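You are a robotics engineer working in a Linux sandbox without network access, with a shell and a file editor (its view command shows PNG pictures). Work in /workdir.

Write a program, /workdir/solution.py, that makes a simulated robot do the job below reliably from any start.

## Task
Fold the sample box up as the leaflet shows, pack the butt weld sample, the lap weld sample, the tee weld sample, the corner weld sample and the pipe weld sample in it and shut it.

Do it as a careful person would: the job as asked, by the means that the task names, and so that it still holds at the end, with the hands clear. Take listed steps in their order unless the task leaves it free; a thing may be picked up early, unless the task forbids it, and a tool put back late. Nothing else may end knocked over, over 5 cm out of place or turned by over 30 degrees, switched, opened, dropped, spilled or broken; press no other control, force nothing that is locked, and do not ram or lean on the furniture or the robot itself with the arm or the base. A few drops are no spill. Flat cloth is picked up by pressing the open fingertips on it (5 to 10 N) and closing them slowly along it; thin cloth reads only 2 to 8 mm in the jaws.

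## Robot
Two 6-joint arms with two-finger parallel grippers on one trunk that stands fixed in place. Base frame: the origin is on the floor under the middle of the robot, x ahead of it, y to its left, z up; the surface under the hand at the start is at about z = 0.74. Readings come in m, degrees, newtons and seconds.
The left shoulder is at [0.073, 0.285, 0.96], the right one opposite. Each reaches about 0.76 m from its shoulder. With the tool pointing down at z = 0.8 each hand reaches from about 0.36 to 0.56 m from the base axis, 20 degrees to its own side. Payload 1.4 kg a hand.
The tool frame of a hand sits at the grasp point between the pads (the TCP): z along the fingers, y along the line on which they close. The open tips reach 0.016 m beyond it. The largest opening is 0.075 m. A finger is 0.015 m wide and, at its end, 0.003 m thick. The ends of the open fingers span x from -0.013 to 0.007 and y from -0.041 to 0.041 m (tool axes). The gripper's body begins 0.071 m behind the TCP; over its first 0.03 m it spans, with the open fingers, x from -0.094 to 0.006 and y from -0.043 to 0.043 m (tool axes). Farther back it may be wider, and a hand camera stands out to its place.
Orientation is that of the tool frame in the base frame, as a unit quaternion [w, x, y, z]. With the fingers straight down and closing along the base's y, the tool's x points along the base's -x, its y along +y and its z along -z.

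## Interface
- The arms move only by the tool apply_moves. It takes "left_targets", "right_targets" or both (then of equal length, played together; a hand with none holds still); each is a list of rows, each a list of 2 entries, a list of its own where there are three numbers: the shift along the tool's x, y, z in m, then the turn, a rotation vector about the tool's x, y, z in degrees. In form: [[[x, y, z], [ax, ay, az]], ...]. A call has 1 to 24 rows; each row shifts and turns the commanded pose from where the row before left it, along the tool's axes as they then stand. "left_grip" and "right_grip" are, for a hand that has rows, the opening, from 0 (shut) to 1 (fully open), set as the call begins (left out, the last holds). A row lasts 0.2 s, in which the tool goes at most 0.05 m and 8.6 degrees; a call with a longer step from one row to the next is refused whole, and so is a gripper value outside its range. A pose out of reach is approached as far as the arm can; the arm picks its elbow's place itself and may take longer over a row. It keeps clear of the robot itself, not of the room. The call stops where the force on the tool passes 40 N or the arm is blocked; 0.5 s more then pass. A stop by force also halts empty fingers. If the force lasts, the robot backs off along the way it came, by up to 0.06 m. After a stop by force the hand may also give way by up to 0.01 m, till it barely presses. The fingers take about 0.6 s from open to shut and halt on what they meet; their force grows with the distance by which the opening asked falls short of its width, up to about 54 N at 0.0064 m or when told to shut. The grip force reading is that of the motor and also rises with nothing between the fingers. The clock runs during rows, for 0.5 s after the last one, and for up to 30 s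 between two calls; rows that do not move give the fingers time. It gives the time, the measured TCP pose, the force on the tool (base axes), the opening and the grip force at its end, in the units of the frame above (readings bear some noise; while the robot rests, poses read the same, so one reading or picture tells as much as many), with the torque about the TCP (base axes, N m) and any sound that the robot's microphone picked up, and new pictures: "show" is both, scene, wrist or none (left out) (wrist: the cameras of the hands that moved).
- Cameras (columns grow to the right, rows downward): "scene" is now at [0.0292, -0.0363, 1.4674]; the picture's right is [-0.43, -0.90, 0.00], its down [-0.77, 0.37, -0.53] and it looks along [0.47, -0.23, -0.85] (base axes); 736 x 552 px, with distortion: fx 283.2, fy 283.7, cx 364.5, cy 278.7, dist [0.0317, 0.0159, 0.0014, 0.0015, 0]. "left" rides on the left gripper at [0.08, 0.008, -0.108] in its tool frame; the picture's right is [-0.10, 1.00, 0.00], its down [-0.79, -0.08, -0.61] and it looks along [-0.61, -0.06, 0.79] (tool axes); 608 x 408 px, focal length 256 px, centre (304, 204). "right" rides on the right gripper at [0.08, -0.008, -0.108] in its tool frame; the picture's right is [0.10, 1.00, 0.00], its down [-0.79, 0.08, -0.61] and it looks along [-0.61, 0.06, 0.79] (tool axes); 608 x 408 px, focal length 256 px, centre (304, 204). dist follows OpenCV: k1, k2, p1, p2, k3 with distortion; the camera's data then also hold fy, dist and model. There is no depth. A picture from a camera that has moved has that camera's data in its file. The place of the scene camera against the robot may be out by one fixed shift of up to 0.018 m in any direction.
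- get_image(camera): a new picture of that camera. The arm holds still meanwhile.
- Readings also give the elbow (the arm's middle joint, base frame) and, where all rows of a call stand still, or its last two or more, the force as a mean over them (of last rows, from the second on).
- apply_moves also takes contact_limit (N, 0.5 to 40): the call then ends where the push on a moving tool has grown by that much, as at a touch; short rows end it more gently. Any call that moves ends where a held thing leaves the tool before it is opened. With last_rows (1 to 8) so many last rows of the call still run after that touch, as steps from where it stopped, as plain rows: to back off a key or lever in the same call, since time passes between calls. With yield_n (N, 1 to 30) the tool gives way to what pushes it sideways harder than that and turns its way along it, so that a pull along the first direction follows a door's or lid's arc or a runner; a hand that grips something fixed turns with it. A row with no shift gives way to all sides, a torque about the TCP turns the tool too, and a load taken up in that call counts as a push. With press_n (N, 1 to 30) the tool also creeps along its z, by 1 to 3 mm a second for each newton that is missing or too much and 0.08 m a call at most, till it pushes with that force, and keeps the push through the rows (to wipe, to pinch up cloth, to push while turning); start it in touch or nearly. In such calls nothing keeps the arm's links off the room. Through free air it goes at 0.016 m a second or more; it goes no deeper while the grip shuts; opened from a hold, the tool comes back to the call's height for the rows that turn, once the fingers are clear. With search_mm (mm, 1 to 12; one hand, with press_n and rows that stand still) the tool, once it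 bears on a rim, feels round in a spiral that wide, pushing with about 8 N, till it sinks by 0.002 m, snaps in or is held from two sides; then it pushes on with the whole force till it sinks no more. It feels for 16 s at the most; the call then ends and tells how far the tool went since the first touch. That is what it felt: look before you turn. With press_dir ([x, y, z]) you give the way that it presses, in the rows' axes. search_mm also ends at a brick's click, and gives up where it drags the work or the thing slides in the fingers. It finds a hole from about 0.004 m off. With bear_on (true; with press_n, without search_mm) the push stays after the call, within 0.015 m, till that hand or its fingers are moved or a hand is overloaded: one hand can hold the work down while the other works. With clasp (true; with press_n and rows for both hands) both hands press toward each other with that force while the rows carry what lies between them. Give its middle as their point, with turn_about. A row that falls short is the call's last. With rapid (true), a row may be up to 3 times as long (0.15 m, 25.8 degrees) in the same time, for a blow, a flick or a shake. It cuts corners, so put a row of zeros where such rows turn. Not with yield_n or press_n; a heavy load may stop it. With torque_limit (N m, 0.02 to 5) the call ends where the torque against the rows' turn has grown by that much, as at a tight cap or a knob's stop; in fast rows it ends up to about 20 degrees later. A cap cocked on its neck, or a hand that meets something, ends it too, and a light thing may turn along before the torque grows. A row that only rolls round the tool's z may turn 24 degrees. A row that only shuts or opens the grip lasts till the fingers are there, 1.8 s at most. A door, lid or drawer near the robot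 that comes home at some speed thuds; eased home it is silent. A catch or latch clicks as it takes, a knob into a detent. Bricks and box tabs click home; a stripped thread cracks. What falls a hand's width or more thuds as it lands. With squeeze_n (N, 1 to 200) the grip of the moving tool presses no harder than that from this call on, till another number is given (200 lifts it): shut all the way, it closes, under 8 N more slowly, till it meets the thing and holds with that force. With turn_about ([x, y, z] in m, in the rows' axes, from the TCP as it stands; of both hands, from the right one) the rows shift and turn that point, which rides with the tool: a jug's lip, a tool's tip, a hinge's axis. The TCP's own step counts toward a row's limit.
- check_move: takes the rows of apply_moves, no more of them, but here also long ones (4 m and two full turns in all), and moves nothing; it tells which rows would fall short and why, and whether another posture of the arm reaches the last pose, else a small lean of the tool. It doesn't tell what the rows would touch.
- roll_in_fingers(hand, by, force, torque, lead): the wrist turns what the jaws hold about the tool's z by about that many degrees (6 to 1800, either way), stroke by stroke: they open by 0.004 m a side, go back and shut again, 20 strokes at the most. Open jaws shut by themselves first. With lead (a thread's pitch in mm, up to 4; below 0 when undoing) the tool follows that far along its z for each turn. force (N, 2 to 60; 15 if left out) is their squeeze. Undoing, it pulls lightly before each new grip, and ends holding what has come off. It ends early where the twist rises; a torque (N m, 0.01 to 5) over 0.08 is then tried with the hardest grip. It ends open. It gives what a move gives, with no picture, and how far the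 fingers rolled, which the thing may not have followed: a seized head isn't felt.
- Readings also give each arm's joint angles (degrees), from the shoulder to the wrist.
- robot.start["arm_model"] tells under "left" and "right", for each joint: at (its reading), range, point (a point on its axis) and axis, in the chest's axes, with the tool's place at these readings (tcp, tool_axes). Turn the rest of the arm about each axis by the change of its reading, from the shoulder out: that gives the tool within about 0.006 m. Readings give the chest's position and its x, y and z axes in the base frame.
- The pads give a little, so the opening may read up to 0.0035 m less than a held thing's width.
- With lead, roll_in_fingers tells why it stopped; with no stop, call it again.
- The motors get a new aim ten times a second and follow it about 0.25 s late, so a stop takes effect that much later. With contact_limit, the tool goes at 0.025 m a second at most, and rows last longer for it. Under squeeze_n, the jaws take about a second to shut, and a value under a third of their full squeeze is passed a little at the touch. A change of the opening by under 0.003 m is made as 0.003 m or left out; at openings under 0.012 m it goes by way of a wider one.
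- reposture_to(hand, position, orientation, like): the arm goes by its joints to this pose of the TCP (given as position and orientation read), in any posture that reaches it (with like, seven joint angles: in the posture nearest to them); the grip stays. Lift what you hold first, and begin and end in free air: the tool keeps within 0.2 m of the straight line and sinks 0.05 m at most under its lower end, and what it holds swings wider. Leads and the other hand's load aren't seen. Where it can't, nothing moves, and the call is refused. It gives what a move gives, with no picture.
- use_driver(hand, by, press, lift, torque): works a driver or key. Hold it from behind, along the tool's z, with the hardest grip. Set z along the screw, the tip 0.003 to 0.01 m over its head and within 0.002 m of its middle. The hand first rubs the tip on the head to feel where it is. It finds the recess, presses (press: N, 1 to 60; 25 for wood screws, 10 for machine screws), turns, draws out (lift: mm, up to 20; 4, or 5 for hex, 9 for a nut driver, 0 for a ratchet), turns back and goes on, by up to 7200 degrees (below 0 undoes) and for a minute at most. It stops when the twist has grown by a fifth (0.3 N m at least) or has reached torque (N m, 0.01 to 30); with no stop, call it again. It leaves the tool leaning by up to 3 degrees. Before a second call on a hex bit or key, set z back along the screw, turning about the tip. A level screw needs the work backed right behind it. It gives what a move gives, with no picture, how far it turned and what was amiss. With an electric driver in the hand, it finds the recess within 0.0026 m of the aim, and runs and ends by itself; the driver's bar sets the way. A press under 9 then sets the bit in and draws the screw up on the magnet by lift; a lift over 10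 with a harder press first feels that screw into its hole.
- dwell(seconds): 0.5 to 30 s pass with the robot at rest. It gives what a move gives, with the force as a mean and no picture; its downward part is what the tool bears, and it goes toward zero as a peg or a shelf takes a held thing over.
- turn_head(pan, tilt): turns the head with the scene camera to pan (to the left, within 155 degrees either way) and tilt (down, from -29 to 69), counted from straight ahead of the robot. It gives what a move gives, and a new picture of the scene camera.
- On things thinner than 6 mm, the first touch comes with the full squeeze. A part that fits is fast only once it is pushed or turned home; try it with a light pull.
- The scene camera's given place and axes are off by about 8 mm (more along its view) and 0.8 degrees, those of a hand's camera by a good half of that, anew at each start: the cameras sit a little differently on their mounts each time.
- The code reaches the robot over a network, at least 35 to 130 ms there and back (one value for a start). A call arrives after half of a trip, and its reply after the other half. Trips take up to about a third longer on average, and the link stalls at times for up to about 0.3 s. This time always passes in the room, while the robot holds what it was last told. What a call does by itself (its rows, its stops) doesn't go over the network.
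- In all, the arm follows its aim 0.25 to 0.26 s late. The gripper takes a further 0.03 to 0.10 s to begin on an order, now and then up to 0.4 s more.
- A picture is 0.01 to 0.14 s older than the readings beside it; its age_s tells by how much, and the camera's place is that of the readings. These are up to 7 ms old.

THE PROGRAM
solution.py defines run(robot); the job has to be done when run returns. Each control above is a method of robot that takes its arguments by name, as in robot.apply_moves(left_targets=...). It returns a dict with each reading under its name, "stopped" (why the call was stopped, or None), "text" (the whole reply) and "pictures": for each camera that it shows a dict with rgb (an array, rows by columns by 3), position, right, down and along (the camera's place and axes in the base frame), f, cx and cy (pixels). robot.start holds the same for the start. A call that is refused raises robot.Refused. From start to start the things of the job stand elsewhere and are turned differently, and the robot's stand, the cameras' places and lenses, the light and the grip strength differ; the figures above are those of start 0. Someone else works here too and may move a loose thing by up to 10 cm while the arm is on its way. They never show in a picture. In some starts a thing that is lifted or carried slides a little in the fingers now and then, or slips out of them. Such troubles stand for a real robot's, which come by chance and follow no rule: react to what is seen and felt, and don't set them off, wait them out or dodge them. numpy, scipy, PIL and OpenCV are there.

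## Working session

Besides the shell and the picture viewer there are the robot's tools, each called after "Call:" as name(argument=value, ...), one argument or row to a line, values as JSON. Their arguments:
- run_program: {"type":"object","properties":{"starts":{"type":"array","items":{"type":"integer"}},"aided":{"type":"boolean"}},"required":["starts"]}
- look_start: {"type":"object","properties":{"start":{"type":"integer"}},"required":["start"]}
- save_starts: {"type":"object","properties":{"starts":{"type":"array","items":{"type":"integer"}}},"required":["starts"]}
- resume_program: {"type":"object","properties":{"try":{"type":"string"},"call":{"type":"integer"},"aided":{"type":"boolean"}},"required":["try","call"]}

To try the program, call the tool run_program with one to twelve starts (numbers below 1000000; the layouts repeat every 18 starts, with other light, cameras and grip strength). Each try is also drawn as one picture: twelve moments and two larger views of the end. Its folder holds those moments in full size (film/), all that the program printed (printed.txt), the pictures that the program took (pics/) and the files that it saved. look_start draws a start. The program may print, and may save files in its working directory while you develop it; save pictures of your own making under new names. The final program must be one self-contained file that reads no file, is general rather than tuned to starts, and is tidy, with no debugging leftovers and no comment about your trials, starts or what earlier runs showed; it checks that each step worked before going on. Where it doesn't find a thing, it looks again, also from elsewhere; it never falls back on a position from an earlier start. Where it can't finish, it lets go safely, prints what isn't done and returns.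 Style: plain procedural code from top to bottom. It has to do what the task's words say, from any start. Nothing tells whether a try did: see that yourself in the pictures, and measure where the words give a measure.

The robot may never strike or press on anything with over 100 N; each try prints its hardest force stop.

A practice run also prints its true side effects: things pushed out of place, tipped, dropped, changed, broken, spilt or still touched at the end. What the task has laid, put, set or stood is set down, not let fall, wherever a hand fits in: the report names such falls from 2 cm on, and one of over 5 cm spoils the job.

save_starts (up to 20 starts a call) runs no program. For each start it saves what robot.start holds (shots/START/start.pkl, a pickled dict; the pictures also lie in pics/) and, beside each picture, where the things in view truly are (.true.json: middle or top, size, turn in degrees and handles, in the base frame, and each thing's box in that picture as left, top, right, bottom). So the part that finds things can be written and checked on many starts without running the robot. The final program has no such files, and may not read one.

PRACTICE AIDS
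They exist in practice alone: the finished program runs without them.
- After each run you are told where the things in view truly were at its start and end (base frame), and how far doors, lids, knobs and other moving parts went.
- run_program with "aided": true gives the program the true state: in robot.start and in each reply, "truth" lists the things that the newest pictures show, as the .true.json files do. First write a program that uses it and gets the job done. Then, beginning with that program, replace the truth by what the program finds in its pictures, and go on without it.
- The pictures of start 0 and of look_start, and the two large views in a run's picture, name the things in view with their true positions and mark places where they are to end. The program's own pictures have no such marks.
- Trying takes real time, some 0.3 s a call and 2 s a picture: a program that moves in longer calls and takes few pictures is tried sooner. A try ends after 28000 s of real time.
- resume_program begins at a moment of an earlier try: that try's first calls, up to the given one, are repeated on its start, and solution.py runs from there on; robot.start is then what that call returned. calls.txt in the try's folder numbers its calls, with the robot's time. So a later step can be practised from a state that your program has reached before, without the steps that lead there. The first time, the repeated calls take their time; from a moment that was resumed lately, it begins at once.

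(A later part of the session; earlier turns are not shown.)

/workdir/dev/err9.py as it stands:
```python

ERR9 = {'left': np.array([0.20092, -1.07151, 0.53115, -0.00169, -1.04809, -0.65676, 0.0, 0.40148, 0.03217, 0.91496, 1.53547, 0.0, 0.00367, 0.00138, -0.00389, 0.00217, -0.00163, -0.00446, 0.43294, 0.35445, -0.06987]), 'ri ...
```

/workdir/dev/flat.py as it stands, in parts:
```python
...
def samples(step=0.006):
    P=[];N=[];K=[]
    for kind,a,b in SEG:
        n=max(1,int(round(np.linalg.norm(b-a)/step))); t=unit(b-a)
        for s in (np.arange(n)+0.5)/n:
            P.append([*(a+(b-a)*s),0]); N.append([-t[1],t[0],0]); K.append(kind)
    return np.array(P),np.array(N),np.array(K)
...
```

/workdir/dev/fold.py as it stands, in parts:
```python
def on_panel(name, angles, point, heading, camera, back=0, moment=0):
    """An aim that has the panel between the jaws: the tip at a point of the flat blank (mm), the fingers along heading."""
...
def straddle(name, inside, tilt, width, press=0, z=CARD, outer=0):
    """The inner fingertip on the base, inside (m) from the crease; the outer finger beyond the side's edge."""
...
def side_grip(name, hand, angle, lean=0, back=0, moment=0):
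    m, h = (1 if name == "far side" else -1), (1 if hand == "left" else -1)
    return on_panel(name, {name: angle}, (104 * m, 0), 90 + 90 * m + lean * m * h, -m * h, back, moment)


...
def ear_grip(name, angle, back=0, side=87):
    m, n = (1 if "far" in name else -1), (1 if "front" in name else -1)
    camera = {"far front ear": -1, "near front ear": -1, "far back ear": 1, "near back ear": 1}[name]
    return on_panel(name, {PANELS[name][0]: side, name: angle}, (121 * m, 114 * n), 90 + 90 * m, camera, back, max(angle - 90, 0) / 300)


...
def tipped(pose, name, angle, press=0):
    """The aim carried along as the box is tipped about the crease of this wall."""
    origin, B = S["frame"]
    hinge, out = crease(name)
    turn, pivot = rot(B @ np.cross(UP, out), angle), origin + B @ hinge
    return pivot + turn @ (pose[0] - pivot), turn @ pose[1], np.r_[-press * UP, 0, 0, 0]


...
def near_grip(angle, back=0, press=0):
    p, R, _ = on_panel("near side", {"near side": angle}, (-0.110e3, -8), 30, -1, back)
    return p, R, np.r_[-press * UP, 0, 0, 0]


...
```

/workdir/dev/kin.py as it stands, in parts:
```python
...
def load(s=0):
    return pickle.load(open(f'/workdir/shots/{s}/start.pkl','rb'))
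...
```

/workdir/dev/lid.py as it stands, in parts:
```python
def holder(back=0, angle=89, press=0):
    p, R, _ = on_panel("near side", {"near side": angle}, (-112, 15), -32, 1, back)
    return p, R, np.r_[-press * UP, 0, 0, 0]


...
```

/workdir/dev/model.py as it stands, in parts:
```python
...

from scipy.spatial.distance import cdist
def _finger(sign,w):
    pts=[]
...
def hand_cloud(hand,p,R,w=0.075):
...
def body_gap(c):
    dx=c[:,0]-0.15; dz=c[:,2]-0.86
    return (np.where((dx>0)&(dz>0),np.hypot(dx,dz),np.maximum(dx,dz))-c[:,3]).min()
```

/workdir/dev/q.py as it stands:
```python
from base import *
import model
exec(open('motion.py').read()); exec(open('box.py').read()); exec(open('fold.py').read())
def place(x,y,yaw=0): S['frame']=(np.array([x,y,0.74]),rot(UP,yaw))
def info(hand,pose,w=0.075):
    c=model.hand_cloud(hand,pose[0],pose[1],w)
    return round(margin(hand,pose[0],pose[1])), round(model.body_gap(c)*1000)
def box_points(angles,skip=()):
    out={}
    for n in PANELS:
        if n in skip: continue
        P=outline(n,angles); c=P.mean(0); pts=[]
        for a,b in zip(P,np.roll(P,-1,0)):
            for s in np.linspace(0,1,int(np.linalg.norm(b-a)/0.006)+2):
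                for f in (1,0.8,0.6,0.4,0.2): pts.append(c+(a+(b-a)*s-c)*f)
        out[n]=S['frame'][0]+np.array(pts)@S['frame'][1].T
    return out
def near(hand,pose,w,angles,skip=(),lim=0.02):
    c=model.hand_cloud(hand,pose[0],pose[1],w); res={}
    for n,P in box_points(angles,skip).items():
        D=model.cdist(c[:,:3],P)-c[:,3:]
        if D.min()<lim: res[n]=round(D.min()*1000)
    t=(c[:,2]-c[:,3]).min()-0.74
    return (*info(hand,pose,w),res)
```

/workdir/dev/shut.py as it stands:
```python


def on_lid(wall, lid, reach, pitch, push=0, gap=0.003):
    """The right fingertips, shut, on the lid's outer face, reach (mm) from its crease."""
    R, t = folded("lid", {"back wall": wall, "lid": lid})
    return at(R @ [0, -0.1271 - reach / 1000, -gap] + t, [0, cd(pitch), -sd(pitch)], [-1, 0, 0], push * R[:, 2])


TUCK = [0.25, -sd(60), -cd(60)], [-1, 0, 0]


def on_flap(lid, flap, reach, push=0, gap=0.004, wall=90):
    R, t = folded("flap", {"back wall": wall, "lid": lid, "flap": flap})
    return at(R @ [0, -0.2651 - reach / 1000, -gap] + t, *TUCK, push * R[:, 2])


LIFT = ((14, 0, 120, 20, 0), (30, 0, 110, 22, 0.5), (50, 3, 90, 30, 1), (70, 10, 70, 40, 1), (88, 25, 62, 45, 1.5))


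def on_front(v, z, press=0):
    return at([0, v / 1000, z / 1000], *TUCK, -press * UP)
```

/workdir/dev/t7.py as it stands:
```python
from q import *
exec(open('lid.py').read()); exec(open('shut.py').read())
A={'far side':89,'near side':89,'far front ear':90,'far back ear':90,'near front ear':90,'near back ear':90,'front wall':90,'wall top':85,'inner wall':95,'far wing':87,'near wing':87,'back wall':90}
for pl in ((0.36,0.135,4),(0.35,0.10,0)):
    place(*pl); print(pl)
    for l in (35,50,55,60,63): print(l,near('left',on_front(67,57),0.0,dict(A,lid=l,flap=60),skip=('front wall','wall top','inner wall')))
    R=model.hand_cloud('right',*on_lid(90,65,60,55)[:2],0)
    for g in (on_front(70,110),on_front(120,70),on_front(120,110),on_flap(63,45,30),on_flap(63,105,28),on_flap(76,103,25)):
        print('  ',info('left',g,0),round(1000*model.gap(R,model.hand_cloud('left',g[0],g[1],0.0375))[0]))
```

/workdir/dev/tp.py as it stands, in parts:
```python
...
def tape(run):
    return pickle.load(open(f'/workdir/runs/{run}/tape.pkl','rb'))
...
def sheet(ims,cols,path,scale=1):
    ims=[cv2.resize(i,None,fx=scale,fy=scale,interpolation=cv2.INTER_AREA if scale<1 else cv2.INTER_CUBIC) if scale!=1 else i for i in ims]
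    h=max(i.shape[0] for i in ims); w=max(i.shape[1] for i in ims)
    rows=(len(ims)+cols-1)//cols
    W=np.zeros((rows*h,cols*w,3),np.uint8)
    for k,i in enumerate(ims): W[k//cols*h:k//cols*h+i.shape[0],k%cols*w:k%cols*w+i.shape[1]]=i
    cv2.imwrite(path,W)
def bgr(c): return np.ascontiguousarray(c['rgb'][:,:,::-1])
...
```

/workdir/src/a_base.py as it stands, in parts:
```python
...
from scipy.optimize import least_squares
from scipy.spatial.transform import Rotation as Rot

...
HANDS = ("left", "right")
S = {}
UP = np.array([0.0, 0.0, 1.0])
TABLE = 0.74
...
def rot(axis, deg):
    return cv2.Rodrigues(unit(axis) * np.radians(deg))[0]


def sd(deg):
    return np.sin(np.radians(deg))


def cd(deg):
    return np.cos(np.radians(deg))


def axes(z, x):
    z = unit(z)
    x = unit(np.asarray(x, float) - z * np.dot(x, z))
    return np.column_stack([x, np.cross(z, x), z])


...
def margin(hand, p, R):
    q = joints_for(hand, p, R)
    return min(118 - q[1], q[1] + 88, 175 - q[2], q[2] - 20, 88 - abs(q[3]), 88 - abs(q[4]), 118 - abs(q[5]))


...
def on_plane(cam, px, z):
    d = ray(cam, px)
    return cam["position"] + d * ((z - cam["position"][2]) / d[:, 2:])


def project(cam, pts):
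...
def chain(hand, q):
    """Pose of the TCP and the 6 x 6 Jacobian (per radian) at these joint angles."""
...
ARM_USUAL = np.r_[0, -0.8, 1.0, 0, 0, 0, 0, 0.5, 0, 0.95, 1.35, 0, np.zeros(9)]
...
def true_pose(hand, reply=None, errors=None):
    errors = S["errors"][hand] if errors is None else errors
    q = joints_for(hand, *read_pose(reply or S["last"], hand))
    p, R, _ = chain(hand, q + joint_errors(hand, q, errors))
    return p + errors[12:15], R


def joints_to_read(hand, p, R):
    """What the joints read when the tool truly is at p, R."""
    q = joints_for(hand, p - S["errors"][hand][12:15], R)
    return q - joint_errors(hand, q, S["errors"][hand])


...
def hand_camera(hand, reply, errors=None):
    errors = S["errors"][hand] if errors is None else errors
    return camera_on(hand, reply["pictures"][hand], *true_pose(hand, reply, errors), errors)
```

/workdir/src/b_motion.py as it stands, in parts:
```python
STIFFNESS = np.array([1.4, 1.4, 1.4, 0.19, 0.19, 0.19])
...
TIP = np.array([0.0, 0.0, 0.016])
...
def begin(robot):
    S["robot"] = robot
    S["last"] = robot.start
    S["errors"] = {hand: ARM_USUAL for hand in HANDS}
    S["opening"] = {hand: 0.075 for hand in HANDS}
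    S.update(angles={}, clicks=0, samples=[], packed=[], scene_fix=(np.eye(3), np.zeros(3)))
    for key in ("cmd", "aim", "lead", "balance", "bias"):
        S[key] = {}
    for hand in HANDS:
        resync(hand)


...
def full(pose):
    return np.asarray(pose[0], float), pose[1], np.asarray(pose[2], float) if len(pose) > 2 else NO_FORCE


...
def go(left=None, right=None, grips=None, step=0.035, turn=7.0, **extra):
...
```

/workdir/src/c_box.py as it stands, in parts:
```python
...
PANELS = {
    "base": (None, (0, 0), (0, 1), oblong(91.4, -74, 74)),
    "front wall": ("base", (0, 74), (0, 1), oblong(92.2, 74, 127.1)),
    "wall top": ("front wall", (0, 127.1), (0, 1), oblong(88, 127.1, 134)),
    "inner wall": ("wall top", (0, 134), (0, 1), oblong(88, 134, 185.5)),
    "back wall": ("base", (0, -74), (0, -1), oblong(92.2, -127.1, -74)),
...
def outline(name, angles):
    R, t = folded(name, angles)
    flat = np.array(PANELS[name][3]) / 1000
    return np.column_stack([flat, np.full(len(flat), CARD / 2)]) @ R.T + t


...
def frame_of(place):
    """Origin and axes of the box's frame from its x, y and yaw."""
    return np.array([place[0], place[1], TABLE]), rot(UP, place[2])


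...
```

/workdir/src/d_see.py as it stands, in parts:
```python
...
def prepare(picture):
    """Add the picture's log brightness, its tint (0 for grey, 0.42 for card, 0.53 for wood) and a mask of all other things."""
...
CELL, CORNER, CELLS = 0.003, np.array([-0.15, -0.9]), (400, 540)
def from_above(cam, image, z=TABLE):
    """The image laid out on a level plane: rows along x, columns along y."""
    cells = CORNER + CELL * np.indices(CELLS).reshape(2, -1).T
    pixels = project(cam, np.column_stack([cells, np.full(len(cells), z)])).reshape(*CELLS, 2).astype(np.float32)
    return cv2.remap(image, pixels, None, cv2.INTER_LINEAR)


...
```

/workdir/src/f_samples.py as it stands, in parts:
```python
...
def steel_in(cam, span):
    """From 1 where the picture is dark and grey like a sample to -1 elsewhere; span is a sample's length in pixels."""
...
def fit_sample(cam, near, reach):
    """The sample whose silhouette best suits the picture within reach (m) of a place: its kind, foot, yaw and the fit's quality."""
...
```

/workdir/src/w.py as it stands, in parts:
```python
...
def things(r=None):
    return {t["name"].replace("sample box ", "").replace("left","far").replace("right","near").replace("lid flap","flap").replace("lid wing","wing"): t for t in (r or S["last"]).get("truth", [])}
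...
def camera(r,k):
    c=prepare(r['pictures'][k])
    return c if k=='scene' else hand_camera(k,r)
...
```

```bash
cd /workdir/src && cat > t6.py <<'EOF'
from w import *
ims=[]
for n,ids in (('butt',(34,35)),('lap',(38,39)),('tee',(42,43)),('corner',(46,47)),('pipe',(50,51))):
  for run,i in (('049_start2',ids[0]),('049_start12',ids[0]),('049_start16',ids[1])):
        st,calls=tape(run); S.update(pickle.load(open(f'/workdir/runs/{run}/cal.pkl','rb')))
        r=calls[i-1][1]; cam=camera(r,'right'); t=things(st)[n+' weld sample']; x,y=project(cam,[t['centre']])[0]
        s=fit_sample(cam,t['centre'],0.03); sc=cam['f']/((s['foot']-cam['position'])@cam['along'])
        e=cv2.cvtColor(np.uint8(127+127*steel_in(cam,0.05*sc)),cv2.COLOR_GRAY2BGR)
        for im in (bgr(cam),e):
            im=cv2.resize(cv2.getRectSubPix(im,(96,84),(float(x),float(y))),None,fx=2.2,fy=2.2,interpolation=cv2.INTER_CUBIC)
            for part in SAMPLES[s['kind']][0]:
                px=(project(cam,s['foot']+part@rot(UP,s['yaw']).T)-[x,y]+[48,42])*2.2-0.5
                cv2.polylines(im,[cv2.convexHull(np.int32(px))],True,(0,0,255))
            ims.append(im)
sheet(ims,6,'/workdir/v/a.png')
EOF
python3 t6.py
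```

```text
(no output)
```

View /workdir/v/a.png

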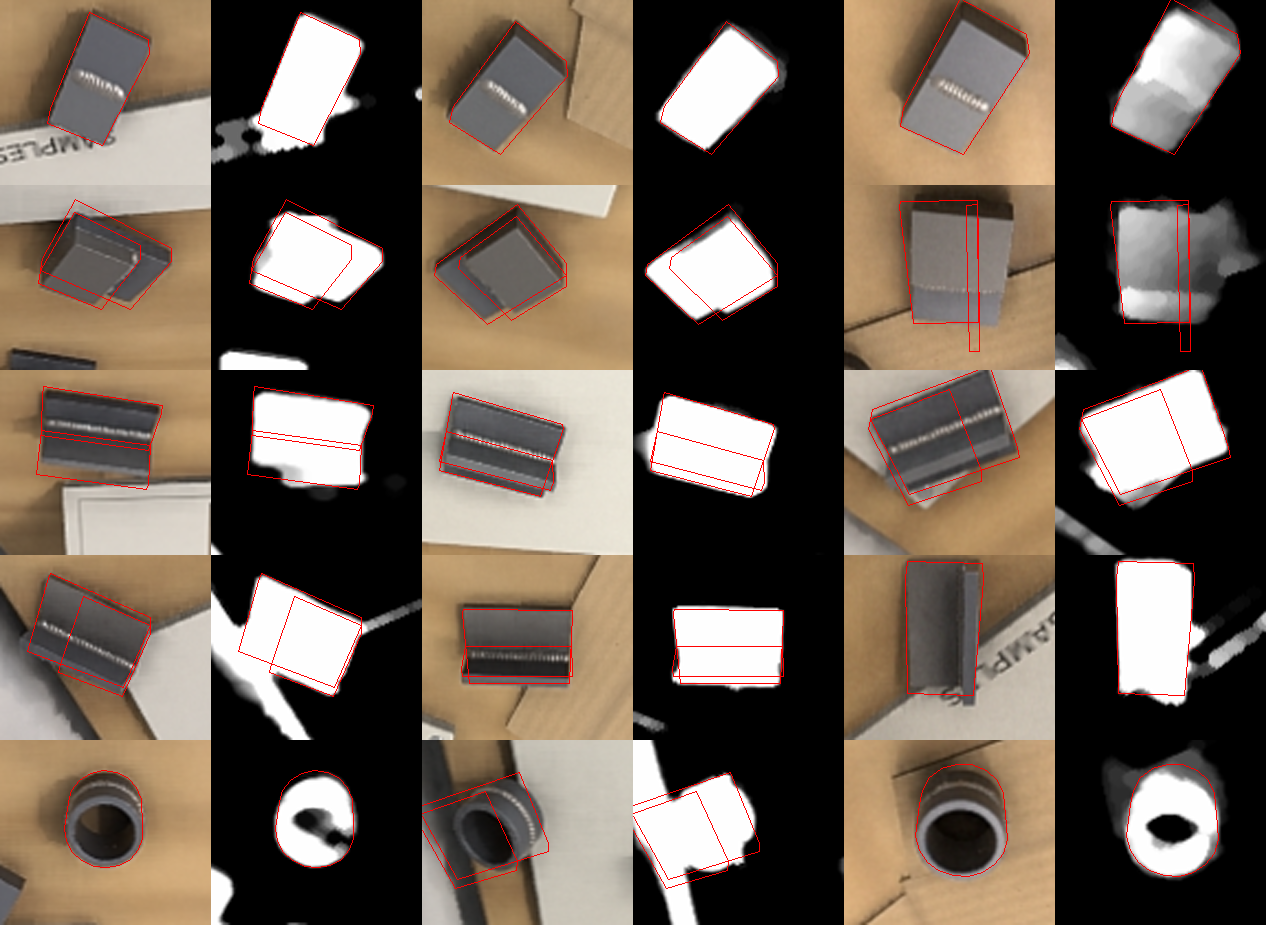

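```bash
cd /workdir/src && cat > f_samples.py <<'EOF'


def block(along, across, up):
    """Corners (m) of a block's foot and of its top."""
    ring = [(along[0], across[0]), (along[1], across[0]), (along[1], across[1]), (along[0], across[1])]
    return np.array([[(x, y, z) for x, y in ring] for z in up]) / 1000


def drum(radius, up):
    return np.array([[(radius * cd(a), radius * sd(a), z) for a in range(0, 360, 20)] for z in up]) / 1000


# Each sample as upright parts from the bottom up (x along its length), and the turn after which it looks the same.
SAMPLES = {
    "butt": ([block((-25, 25), (-14, 14), (0, 14)), block((-2.5, 2.5), (-11, 11), (15, 15))], 180),
    "lap": ([block((-24, 24), (-18, 18), (0, 7)), block((-6, 24), (-18, 18), (7, 15))], 360),
    "tee": ([block((-25, 25), (-18, 18), (0, 4)), block((-25, 25), (-2, 2), (4, 24))], 180),
    "corner": ([block((-25, 25), (-14, 14), (0, 4)), block((-25, 25), (10, 14), (4, 24))], 360),
    "pipe": ([drum(17, (0, 24)), drum(13, (24, 24))], 1)}
PLATE = 0.01


def steel_in(cam, span):
    """From 1 where the picture is dark and grey like a sample to -1 elsewhere; span is a sample's length in pixels."""
    red = cv2.GaussianBlur(cam["rgb"][..., 0].astype(np.float32), (0, 0), 0.7)
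    shade = red / (cv2.morphologyEx(red, cv2.MORPH_CLOSE, np.ones((int(1.4 * span) | 1,) * 2)) + 1)
    grey = np.maximum((0.27 - cam["tint"]) / 0.08, (0.38 - shade) / 0.1)
    steel = np.clip(np.minimum((0.77 - shade) / 0.1, grey), -1, 1)
    disc = cv2.getStructuringElement(cv2.MORPH_ELLIPSE, (max(3, int(span / 8) | 1),) * 2)
    return cv2.morphologyEx(cv2.morphologyEx(steel, cv2.MORPH_CLOSE, disc), cv2.MORPH_OPEN, disc)


def fit_sample(cam, near, reach):
    """The sample whose outline and edges best suit the picture within reach (m) of a place: its kind, foot, yaw and the fit's quality."""
    foot = np.array([near[0], near[1], TABLE + PLATE / 2])
    scale = cam["f"] / ((foot - cam["position"]) @ cam["along"])
    half, slack = int(0.05 * scale), int(reach * scale) + 1
    middle = project(cam, foot + 0.01 * UP)[0].round()
    steel, light, tint = (cv2.getRectSubPix(image, (2 * (half + slack) + 1,) * 2, tuple(middle)) for image in (steel_in(cam, 0.05 * scale), cam["log"], cam["tint"]))
    edges = np.tanh(np.linalg.norm(np.gradient(cv2.GaussianBlur(light, (0, 0), 0.8)) + np.gradient(0.5 * tint), axis=0) / 0.06)
    window = np.dstack([steel, cv2.GaussianBlur(edges, (0, 0), 0.8)]).astype(np.float32)
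    rim = cv2.getStructuringElement(cv2.MORPH_ELLIPSE, (2 * max(2, round(0.005 * scale)) + 1,) * 2)

    def trial(kind, yaw):
        faces = np.zeros((2 * half + 1,) * 2, np.uint8)
        for k, part in enumerate(SAMPLES[kind][0]):
            pixels = np.int32(16 * (project(cam, foot + part @ rot(UP, yaw).T) - middle + half))
            cv2.fillConvexPoly(faces, cv2.convexHull(pixels), 2 * k + 1, shift=4)
            cv2.fillConvexPoly(faces, pixels[len(pixels) // 2:], 2 * k + 2, shift=4)
        body, lines = faces > 0, faces > cv2.erode(faces, np.ones((3, 3)))
        ring = (cv2.dilate(faces, rim) > 0) & ~body
        plain = (body | ring) & ~lines
        template = np.dstack([0.35 * (body / body.sum() - ring / ring.sum()), lines / lines.sum() - plain / plain.sum()])
        _, quality, _, corner = cv2.minMaxLoc(cv2.matchTemplate(window, template.astype(np.float32), cv2.TM_CCORR))
        return quality, kind, yaw, corner

    quality, kind, yaw, corner = max(trial(kind, yaw) for kind in SAMPLES for yaw in range(0, SAMPLES[kind][1], 6))
    pixel = project(cam, foot + 0.01 * UP)[0] + corner - slack
    around = project(cam, on_plane(cam, pixel, foot[2] + 0.01) + [[0.034 * cd(a), 0.034 * sd(a), -0.008] for a in range(0, 360, 10)])
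    rise = PLATE * np.clip(2 * np.mean(map_coordinates(cam["tint"], around.T[::-1], order=0, mode="nearest") < 0.22) - 0.3, 0, 1)
    return dict(kind=kind, foot=on_plane(cam, pixel, TABLE + rise + 0.01)[0] - 0.01 * UP, yaw=yaw, quality=quality)


def spot_samples(cam):
    """All samples that stand out in this picture."""
    span = 0.05 * cam["f"] / (cam["position"][2] - TABLE)
    count, _, stats, centres = cv2.connectedComponentsWithStats((steel_in(cam, span) > 0).astype(np.uint8))
    found = []
    for area, pixel in zip(stats[1:, cv2.CC_STAT_AREA], centres[1:]):
        place = on_plane(cam, pixel, TABLE + 0.015)[0]
        depth = (place - cam["position"]) @ cam["along"]
        if 0.15 < place[0] < 0.9 and -0.75 < place[1] < 0.4 and depth > 0.1 and 0.0004 < area * (depth / cam["f"]) ** 2 < 0.006:
            found.append(fit_sample(cam, place, 0.02))
    return [sample for sample in found if sample["quality"] > 0.5]
EOF
python3 t7.py; python3 t6.py
```

```text
049_start2 but(-7,-1,z-3,y-1,q0.65) but>lap(-2,-3,z-1,y5,q0.65) lap(-2,-0,z-2,y8,q0.76) lap(-8,1,z1,y8,q0.69) tee(-20,0,z3,y0,q0.77) tee(-17,16,z1,y0,q0.77) cor(-5,-4,z-2,y-11,q0.66) cor(-6,-3,z-2,y-11,q0.67) pip(-6,0,z-0,y0,q0.80) pip(-6,-0,z-0,y0,q0.80) 0.32
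   scene 30 FALSE(0.73,0.07,q0.55) tee(-7,-1,z-0,y0,q0.62) FALSE(0.69,-0.64,q0.58) lap(-9,-1,z-1,y8,q0.66) FALSE(0.57,0.38,q0.63) pip(-4,-2,z-0,y0,q0.60) FALSE(0.16,-0.44,q0.56) 1.3
   scene 31 tee(-7,-1,z-0,y0,q0.63) FALSE(0.57,0.38,q0.64) pip(-4,-2,z-0,y0,q0.57) FALSE(0.33,0.05,q0.62) 1.1
   scene 32 FALSE(0.73,0.07,q0.57) tee(-7,-1,z-0,y0,q0.62) FALSE(0.57,0.38,q0.63) FALSE(0.29,-0.23,q0.62) 1.0
   hand 34 pip(-6,-3,z-0,y0,q0.80) but(-4,-3,z-2,y-1,q0.72) lap>tee(-16,-3,z1,y50,q0.68) tee>cor(-18,-0,z2,y6,q0.72)
   hand 38 lap(-6,1,z-1,y8,q0.80) tee(-12,2,z3,y0,q0.77)
049_start12 but(3,-10,z-0,y2,q0.91) but(4,-9,z-0,y-4,q0.91) lap(1,-13,z-0,y1,q0.96) lap(2,-13,z-0,y1,q0.98) tee>cor(-6,-8,z-0,y-1,q0.70) tee>cor(-6,-5,z-0,y-1,q0.71) cor(2,-5,z-2,y-1,q0.93) cor(2,-6,z-2,y-1,q0.90) pip(-7,-8,z4,y0,q0.46) pip>cor(-9,-17,z4,y0,q0.54) 0.33
   scene 30 FALSE(0.68,-0.67,q0.54) FALSE(0.64,0.22,q0.51) FALSE(0.69,0.16,q0.51) lap(3,-11,z-0,y-5,q0.77) tee(2,-10,z-0,y-1,q0.74) but(4,-9,z-0,y-4,q0.78) cor(5,-6,z-2,y-1,q0.69) 1.2
   scene 31 FALSE(0.90,-0.34,q0.57) FALSE(0.70,0.22,q0.51) FALSE(0.69,0.16,q0.51) FALSE(0.49,-0.68,q0.51) but>cor(0,-7,z4,y-4,q0.68) cor(5,-6,z-2,y-1,q0.69) FALSE(0.24,-0.06,q0.87) 1.8
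   scene 32 FALSE(0.64,0.22,q0.53) FALSE(0.69,0.16,q0.51) lap(4,-9,z-0,y1,q0.76) but(4,-9,z-0,y-4,q0.78) cor(2,-5,z2,y-1,q0.56) FALSE(0.34,-0.52,q0.55) FALSE(0.24,-0.24,q0.66) 1.4
   hand 34 tee(-0,-10,z-0,y-1,q0.88) but(4,-10,z-0,y-4,q0.94) lap(-2,-11,z1,y1,q0.91)
   hand 38 tee>lap(1,-5,z-0,y5,q0.57) lap(1,-13,z-0,y1,q0.92)
049_start16 but(-5,-2,z-0,y-3,q1.00) but(-5,-2,z-0,y-3,q0.89) lap(-4,-0,z-2,y0,q0.90) lap(-5,-1,z-2,y0,q0.77) tee>cor(-10,3,z-0,y-1,q0.62) tee>cor(-11,8,z-0,y5,q0.66) cor(-6,2,z-2,y4,q0.57) cor(-7,1,z-2,y-2,q0.63) pip(-5,1,z-3,y0,q0.76) pip(-5,1,z-3,y0,q0.72) 0.32
   scene 30 FALSE(0.70,-0.64,q0.52) FALSE(0.63,0.24,q0.52) tee(-2,-1,z-1,y-1,q0.78) but(-5,-1,z-0,y3,q0.79) cor(1,-5,z-2,y-2,q0.56) pip(-1,-3,z-3,y0,q0.66) lap(-3,-3,z-2,y0,q0.93) 1.2
   scene 31 FALSE(0.90,-0.28,q0.56) FALSE(0.73,0.08,q0.52) FALSE(0.63,0.24,q0.52) cor(3,-6,z-2,y-2,q0.57) pip(-1,-3,z-3,y0,q0.70) FALSE(0.25,-0.05,q0.90) lap(-3,-3,z-2,y0,q0.91) 1.6
   scene 32 FALSE(0.63,0.24,q0.52) but(-3,-1,z-0,y-3,q0.79) lap>cor(8,5,z3,y84,q0.52) pip(-3,-0,z-3,y0,q0.64) 1.1
   hand 34 tee(-7,4,z-0,y-1,q0.64) but(-5,-2,z-0,y3,q0.93)
   hand 38 lap(-4,-1,z-2,y0,q0.96) pip(-5,-0,z-3,y0,q0.74) but(-10,-0,z-0,y-3,q0.80)
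```

View /workdir/v/a.png

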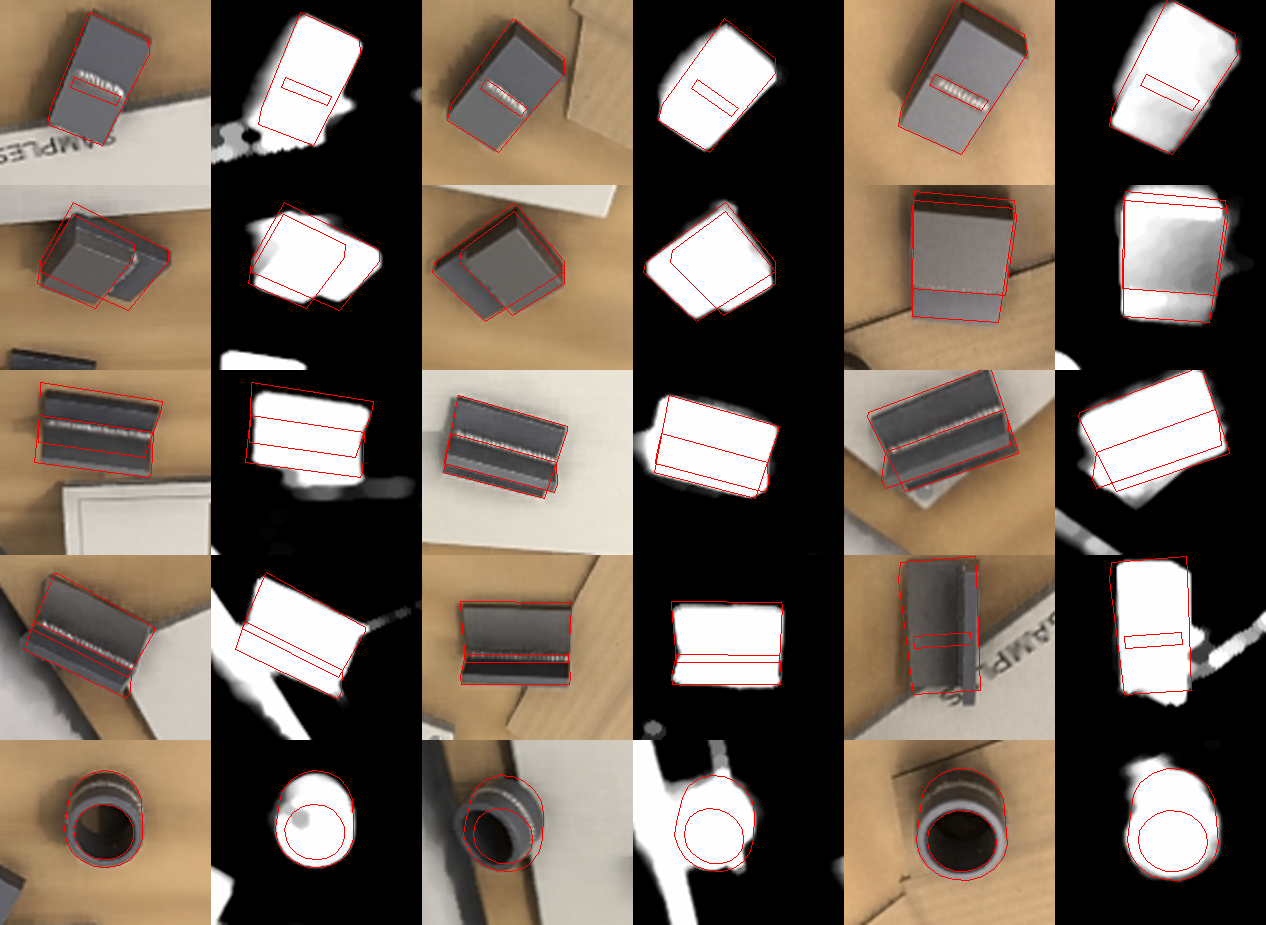

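```bash
cd /workdir/src && python3 - <<'EOF'
s=open('f_samples.py').read()
a=s.index('def spot_samples')
s=s[:a]+'''def spot_samples(cam):
    """All samples that stand out in this picture of the hand's camera."""
    steel = from_above(cam, steel_in(cam, 0.05 * cam["f"] / (cam["position"][2] - TABLE)) + 1, TABLE + 0.015)
    blobs = cv2.GaussianBlur(steel, (0, 0), 3) - cv2.GaussianBlur(steel, (0, 0), 10)
    peaks = np.argwhere((blobs > 0.55) & (blobs == cv2.dilate(blobs, np.ones((15, 15)))))
    found = []
    for x, y in CORNER + CELL * peaks:
        column, row = project(cam, [x, y, TABLE + 0.015])[0]
        in_clear = 12 < column < 596 and 10 < row < (165 if 90 < column < 520 else 300)
        if in_clear and 0.17 < x < 0.9 and y > S["table_edge"]:
            found.append(fit_sample(cam, (x, y), 0.02))
    return [sample for sample in found if sample["quality"] > 0.42 and sample["foot"][1] > S["table_edge"]]


def map_ground(cam):
    """Note where this picture shows wood or card and where the light plate, and how far the table reaches to the right."""
    warm = (cam["tint"] > 0.33) & (cam["tint"] < 0.8)
    light = (cam["tint"] < 0.2) & (cam["rgb"][..., 0] > 0.65 * np.median(cam["rgb"][..., 0][warm]))
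    S["wood"] |= from_above(cam, warm.astype(np.uint8)) > 0
    S["plate"] |= from_above(cam, light.astype(np.uint8), TABLE + PLATE) > 0
    band = S["wood"][round((0.2 - CORNER[0]) / CELL):round((0.7 - CORNER[0]) / CELL)]
    S["table_edge"] = CORNER[1] + CELL * np.argmax(band.sum(0) > 25)


def leaning(tip, heading, tilt, back=0):
    """An aim with the jaws closing level, the fingers leaning toward heading and their lowest corner at tip."""
    ahead = np.array([cd(heading), sd(heading), 0])
    R = axes(ahead * sd(tilt) - UP * cd(tilt), -ahead)
    return np.asarray(tip) - R @ (TIP + [0.005, 0, back]), R


def sweep_for_samples(heading):
    """Look over the table with the right hand's camera, going outward along heading. Gives the samples, the clearest first."""
    cams = []
    for reach, height, tilt in ((0.22, 0.98, 0), (0.32, 0.96, 7), (0.44, 0.94, 16), (0.54, 0.93, 28)):
        tip = [0.06 + max(reach * cd(heading), 0.2), -0.3 + reach * sd(heading), height]
        r = go(right=leaning(tip, heading, tilt), grips={"right": 1}, show="wrist", rest=3)
        prepare(r["pictures"]["right"])
        cams.append(hand_camera("right", r))
        map_ground(cams[-1])
    found = []
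    for sample in sorted((sample for cam in cams for sample in spot_samples(cam)), key=lambda sample: -sample["quality"]):
        if all(apart(sample["foot"], other["foot"]) > 0.035 for other in found):
            found.append(sample)
    return found


def apart(a, b):
    return np.hypot(a[0] - b[0], a[1] - b[1])
'''
open('f_samples.py','w').write(s)
s=open('b_motion.py').read()
s=s.replace('''scene_fix=(np.eye(3), np.zeros(3)))''','''scene_fix=(np.eye(3), np.zeros(3)), wood=False, plate=False)''')
open('b_motion.py','w').write(s)
EOF
cat > g_pick.py <<'EOF'


def hand_balls(opening):
    """Balls (x, y, z, radius) in the tool's frame that stand for the fingers, and those for the rest of the right hand."""
    slices = ((0.014, -0.009, 0.003), (0.002, -0.023, 0.006), (-0.014, -0.039, 0.01), (-0.034, -0.058, 0.016), (-0.056, -0.082, 0.026))
    fingers = [(x, side * (opening + thick) / 2, z, thick / 2) for z, front, thick in slices for x in np.linspace(front, 0.005 - thick / 2, 5) for side in (-1, 1)]
    body = [(x, y, -0.087, 0.016) for x in np.linspace(-0.08, -0.008, 4) for y in np.linspace(-0.033, 0.033, 4)]
    body += [(-0.044, 0, z, 0.04) for z in (-0.125, -0.165)] + [(0.08, -0.008, -0.108, 0.022), (0.04, -0.005, -0.108, 0.01)]
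    return np.array(fingers), np.array(body)


def box_points(frame, angles):
    """Points all over the box's panels."""
    points = []
    for name in PANELS:
        corners = outline(name, angles)
        rim = np.concatenate([np.linspace(a, b, int(np.linalg.norm(b - a) / 0.012) + 2) for a, b in zip(corners, np.roll(corners, 1, 0))])
        points += [rim, rim[::2] * 0.66 + corners.mean(0) * 0.34, rim[::4] * 0.3 + corners.mean(0) * 0.7]
    return frame[0] + np.concatenate(points) @ frame[1].T


def obstacles(spare):
    """Balls that stand for the raised parts of the box and for all loose samples but one."""
    points = box_points(S["frame"], S["angles"])
    balls = [(*p, 0.003) for p in points if p[2] > TABLE + 0.012 and apart(p, spare["foot"]) < 0.25]
    balls += [(*(other["foot"] + [s * cd(other["yaw"]), s * sd(other["yaw"]), 0.008]), 0.021)
              for other in S["samples"] if other is not spare for s in (-0.011, 0.011)]
    return np.array(balls + [(0, 0, 0, 0)])


def clearance(pose, opening, balls):
    """How far the right hand stays from these balls, the table, the side wall and the robot's platform."""
    fingers, body = hand_balls(opening)
    hand = np.vstack([fingers, body])
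    centres = pose[0] + hand[:, :3] @ pose[1].T
    (x, y, z), radii = centres.T, hand[:, 3]
    return min((cdist(centres, balls[:, :3]) - radii[:, None] - balls[:, 3]).min(), (z - radii)[len(fingers):].min() - TABLE,
               (y - radii).min() - S["table_edge"] + 0.035, (np.maximum(x - 0.16, z - 0.865) - radii).min())


def bearing(point):
    return np.degrees(np.arctan2(point[1] + 0.3, point[0] - 0.06))


def tip_on(foot, heading, tilt, short=0):
    """Where the fingers' lowest corner goes so that the pads lie about the middle of a sample."""
    return foot - (0.011 - 0.00024 * tilt + short) * np.array([cd(heading), sd(heading), 0])


def plan_grip(sample, liked=None):
    """The best way to take a sample: heading, tilt, how far short of its middle, the opening, and what speaks against it."""
    balls, plans = obstacles(sample), []
    for heading in sample["yaw"] + np.arange(0, 360, 10):
        askew = 0 if sample["kind"] == "pipe" else abs((heading - sample["yaw"] + 90) % 180 - 90)
        opening = 0.058 if askew < 15 else 0.073
        for tilt, short in ((4, 0), (12, 0), (20, 0), (28, 0), (35, 0), (41, 0), (45, 0), (45, 0.01), (47, 0.018), (47, 0.026)):
            pose = leaning(tip_on(sample["foot"], heading, tilt, short), heading, tilt)
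            room = margin("right", *pose)
            if room > 1 and margin("right", pose[0] - 0.07 * pose[1][:, 2], pose[1]) > 1:
                cost = abs(tilt - 20) / 50 + min(askew / 20, 1 + (90 - askew) / 20) + 50 * short + max(0, 10 - room) / 15
                cost += 200 * max(0, 0.01 - clearance(pose, opening, balls)) + abs((heading - bearing(sample["foot"]) + 180) % 360 - 180) / 400
                plans.append((heading, tilt, short, opening, cost + (0 if liked is None else 0.3 * (1 - cd(heading - liked)))))
    if not plans:
        raise RuntimeError("a sample lies out of reach")
    return min(plans, key=lambda plan: plan[-1])


def travel(goal, height=0.9):
    """Aims that take the right hand up to height, across and over to goal."""
    (p, R, _), (q, Q) = S["aim"]["right"], goal[:2]
    p, q = np.r_[p[:2], max(p[2], height)], np.r_[q[:2], max(q[2], height)]
    return [(p, R), (q, Q), goal]


def look_at(sample, heading, tilt):
    """Hover over a sample and measure it anew. Tells whether it is still there."""
    tip = tip_on(sample["foot"], heading, tilt)
    for extra in range(0, 60, 5):
        pose = leaning(tip + 0.02 * UP, heading, min(tilt + extra, 50), 0.07 + max(0, tilt + extra - 50) / 300)
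        if margin("right", *pose) > 3:
            break
    near = apart(pose[0], S["aim"]["right"][0]) < 0.12 and sample["foot"][1] < S["frame"][0][1] - 0.38
    r = go(right=pose if near else travel(pose), grips={"right": 1}, show="wrist", rest=3)
    prepare(r["pictures"]["right"])
    seen = fit_sample(hand_camera("right", r), sample["foot"], 0.028)
    if seen["quality"] > 0.4:
        sample.update(seen)
    return seen["quality"] > 0.4


def pick(sample):
    """Take a sample and lift it a little. Gives the hold's tilt, width and shortfall, or None where the sample is not there."""
    heading, tilt, *_ = plan_grip(sample)
    for _ in range(4):
        before, liked = sample["foot"], heading
        if not look_at(sample, heading, tilt):
            return None
        heading, tilt, short, opening, _ = plan_grip(sample, liked)
        if apart(before, sample["foot"]) < 0.006 and cd(heading - liked) > cd(25):
            break
    tip = tip_on(sample["foot"], heading, tilt, short)
    go(right=leaning(tip + 0.012 * UP, heading, tilt, 0.03), grips={"right": opening / 0.075}, step=0.025, rest=1)
    go(right=[leaning(tip + 0.01 * UP, heading, tilt), leaning(tip - 0.002 * UP, heading, tilt)], step=0.007)
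    p, R = true_pose("right")
    if (p + R @ TIP)[2] > tip[2] + 0.013:
        return None
    go(right=leaning(tip - 0.001 * UP, heading, tilt), grips={"right": 0}, squeeze_n=45, rest=6)
    go(right=leaning(tip + 0.025 * UP, heading, tilt), step=0.01)
    return dict(tilt=tilt, width=S["last"]["right_width"], short=short, heading=heading) if holding() else None


def holding():
    return S["last"]["right_width"] > 0.0015


def set_down(hold, foot, heading, tilt, height):
    """Carry what the right hand holds at this height to foot, set it down and let go."""
    tip = tip_on(np.asarray(foot), heading, tilt, hold["short"])
    go(right=travel(leaning(tip + (height - tip[2]) * UP, heading, tilt), height), step=0.03, rest=0)
    go(right=leaning(tip + 0.012 * UP, heading, tilt), step=0.015, rest=1)
    if not holding():
        raise RuntimeError("the sample slipped out")
    go(right=leaning(tip - 0.002 * UP, heading, tilt), step=0.005)
    go(right=leaning(tip, heading, tilt), grips={"right": min(1, (S["last"]["right_width"] + 0.011) / 0.075)}, rest=3)
    go(right=[leaning(tip + 0.03 * UP, heading, tilt), leaning(tip + 0.085 * UP, heading, tilt)], step=0.02, rest=0)


def distance_to(mask):
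    return CELL * cv2.distanceTransform((~mask).astype(np.uint8), cv2.DIST_L2, 5)


def room_from_blank(places):
    """For each cell of the table, how far it is from the flat blank at any of these places."""
    swept = np.zeros(CELLS, np.uint8)
    for origin, B in map(frame_of, places):
        for name in PANELS:
            cv2.fillPoly(swept, [np.int32(((origin + outline(name, {}) @ B.T)[:, :2] - CORNER)[:, ::-1] / CELL)], 1)
    return distance_to(swept > 0)


def cell_of(point):
    return tuple(np.round((np.asarray(point)[:2] - CORNER) / CELL).astype(int))


def free_spot(sample, room):
    """A level place near the right arm that is clear of the blank, the wall and the other samples."""
    x, y = CORNER[:, None, None] + CELL * np.indices(CELLS)
    wood, plate = (distance_to(cv2.morphologyEx(S[key].astype(np.uint8), cv2.MORPH_CLOSE, np.ones((5, 5))) == 0) for key in ("wood", "plate"))
    crowd = np.min([np.hypot(x - other["foot"][0], y - other["foot"][1]) for other in S["samples"] if other is not sample] + [np.ones(CELLS)], axis=0)
    lacks = (0.034 - np.maximum(wood, plate), 0.056 - room, 0.072 - crowd, S["table_edge"] + 0.055 - y, 0.27 - x, np.hypot(x - 0.06, y + 0.3) - 0.52)
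    cost = 30 * np.maximum(lacks, 0).sum(0) + 0.3 * np.hypot(x - sample["foot"][0], y - sample["foot"][1]) - np.minimum(crowd, 0.1)
    cell = np.unravel_index(cost.argmin(), CELLS)
    return np.array([x[cell], y[cell], TABLE + PLATE * (plate[cell] > wood[cell])])


def set_aside(sample, hold, room, height):
    """Put the held sample down on a free spot, lying so that it is easy to take again."""
    foot = free_spot(sample, room)
    heading, tilt, *_ = plan_grip(dict(sample, foot=foot, kind="pipe"), bearing(foot) + 20)
    set_down(hold, foot, heading, np.clip(hold["tilt"], max(tilt - 8, 4), 35), height)
    sample.update(foot=foot, yaw=sample["yaw"] + heading - hold["heading"])
EOF
python3 - <<'EOF'
s=open('/workdir/src/a_base.py').read()
s=s.replace('from scipy.spatial.transform','from scipy.spatial.distance import cdist\nfrom scipy.spatial.transform')
open('/workdir/src/a_base.py','w').write(s)
s=open('/workdir/src/g_pick.py').read()
s=s.replace('''    foot = free_spot(sample, room)
    heading, tilt, *_ = plan_grip(dict(sample, foot=foot, kind="pipe"), bearing(foot) + 20)
    set_down(hold, foot, heading, np.clip(hold["tilt"], max(tilt - 8, 4), 35), height)
    sample.update(foot=foot, yaw=sample["yaw"] + heading - hold["heading"])
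''','''    foot = free_spot(sample, room)
    heading, tilt, *_ = plan_grip(dict(sample, foot=foot, kind="pipe"), spare=sample)
    set_down(hold, foot, heading, max(tilt, min(hold["tilt"], 35) - 8), height)
    sample.update(foot=foot, yaw=sample["yaw"] + heading - hold["heading"])
''')
s=s.replace('def plan_grip(sample, liked=None):','def plan_grip(sample, liked=None, spare=None):').replace('balls, plans = obstacles(sample), []','balls, plans = obstacles(sample["foot"], spare or sample), []')
s=s.replace('def obstacles(spare):','def obstacles(near, spare):').replace('apart(p, spare["foot"]) < 0.25','apart(p, near) < 0.25').replace('for the raised parts of the box and','for the raised parts of the box near a place and')
open('/workdir/src/g_pick.py','w').write(s)
EOF
cat > /tmp/t.py <<'EOF'
exec(open('/workdir/src/w.py').read())
os.chdir('/workdir/dev'); src=open('fold.py').read(); exec(src); exec(open('lid.py').read()); exec(open('shut.py').read())
import model
S['errors']={h:ARM_USUAL for h in HANDS}
def m(h,poses,w=0.075):
    out=[]
    for p in poses:
        p=full(p); q=joints_to_read(h,p[0],p[1]); J=chain(h,q)[2]; c=chain(h,q+J.T@p[2]/STIFFNESS)
        out.append((margin(h,c[0],c[1]),1000*model.body_gap(model.hand_cloud(h,p[0],p[1],w))))
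    return '%4.0f/%3.0f'%tuple(np.min(out,0))
print('x     y    farlever  farover  nearlever nearhold  nearoverR ears(fb,nb,ff,nf)  tip  rollR  holder  tipback')
for y in (0.12,0.15):
  for x in (0.31,0.325,0.34,0.355,0.37):
    S['frame']=frame_of((x,y,0)); S['angles']={}
    print(x,y,m('left',[straddle('far side',0.016,t,0.07,17) for t in (-2,20,43)]+[straddle('far side',0.015,0,0.075,z=0.12)]),m('left',[side_grip('far side','left',a) for a in (88,125,146)],0.003),
     m('left',[straddle('near side',0.016,t,0.07,17) for t in (-2,20,43)]),m('left',[side_grip('near side','left',125,11)],0.003),m('right',[side_grip('near side','right',a,33,b) for a,b in ((88,0.08),(88,0),(144,0))],0.02),
     *[m('left',[ear_grip(n,a) for a in (15,90,145)]+[ear_grip(n,88,0.06)],0.03) for n in ("far back ear", "near back ear", "far front ear", "near front ear")],
     m('left',[tipped(on_panel('far side',{'far side':88},(110,30),180-22,-1),'front wall',a) for a in (0,40,76)],0.003),m('right',[near_grip(91,0,6),near_grip(85,0.07)],0.03),m('left',[holder(),holder(0.08)],0.03),m('left',[tipped(holder(),'back wall',a) for a in (30,66)],0.003))
EOF
python3 /tmp/t.py
```

```text
x     y    farlever  farover  nearlever nearhold  nearoverR ears(fb,nb,ff,nf)  tip  rollR  holder  tipback
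0.31 0.12   24/104   34/ 33   36/-18   35/ 72   27/ 17    8/120   20/ 19   33/120   19/ 19   18/207   57/ 22   16/ 20    6/ 19
0.325 0.12   22/118   36/ 43   38/ -3   33/ 87   27/ 32    9/135   22/ 29   32/135   22/ 29   19/222   58/ 34   19/ 35    5/ 34
0.34 0.12   19/129   38/ 54   36/ 12   30/102   27/ 47   10/149   24/ 41   30/149   25/ 41   19/219   60/ 48   22/ 50    5/ 49
0.355 0.12   17/140   36/ 65   33/ 27   27/117   19/ 62   11/164   26/ 54   28/164   29/ 54   19/212   62/ 62   26/ 65    4/ 64
0.37 0.12   13/151   34/ 77   30/ 42   25/132    5/ 77   12/178   27/ 68   26/178   32/ 68   17/204   65/ 75   29/ 80    3/ 79
0.31 0.15   26/104   28/ 29   30/-18   35/ 72   27/ 17   11/120   25/ 19   34/120   19/ 19   10/207   64/ 22   14/ 20   11/ 19
0.325 0.15   24/115   30/ 39   32/ -3   33/ 87   27/ 32   12/135   27/ 29   32/135   22/ 29   11/222   66/ 34   17/ 35   11/ 34
0.34 0.15   22/125   33/ 49   34/ 12   30/102   18/ 47   13/149   29/ 41   31/149   25/ 41   11/230   68/ 48   21/ 50   10/ 49
0.355 0.15   20/136   34/ 61   33/ 27   28/117   -5/ 62   14/164   31/ 54   29/164   28/ 54   12/227   70/ 62   24/ 65    9/ 64
0.37 0.15   17/148   35/ 73   30/ 42   25/132   -5/ 77   15/178   32/ 68   27/178   32/ 68   12/220   70/ 75   27/ 80    9/ 79
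```

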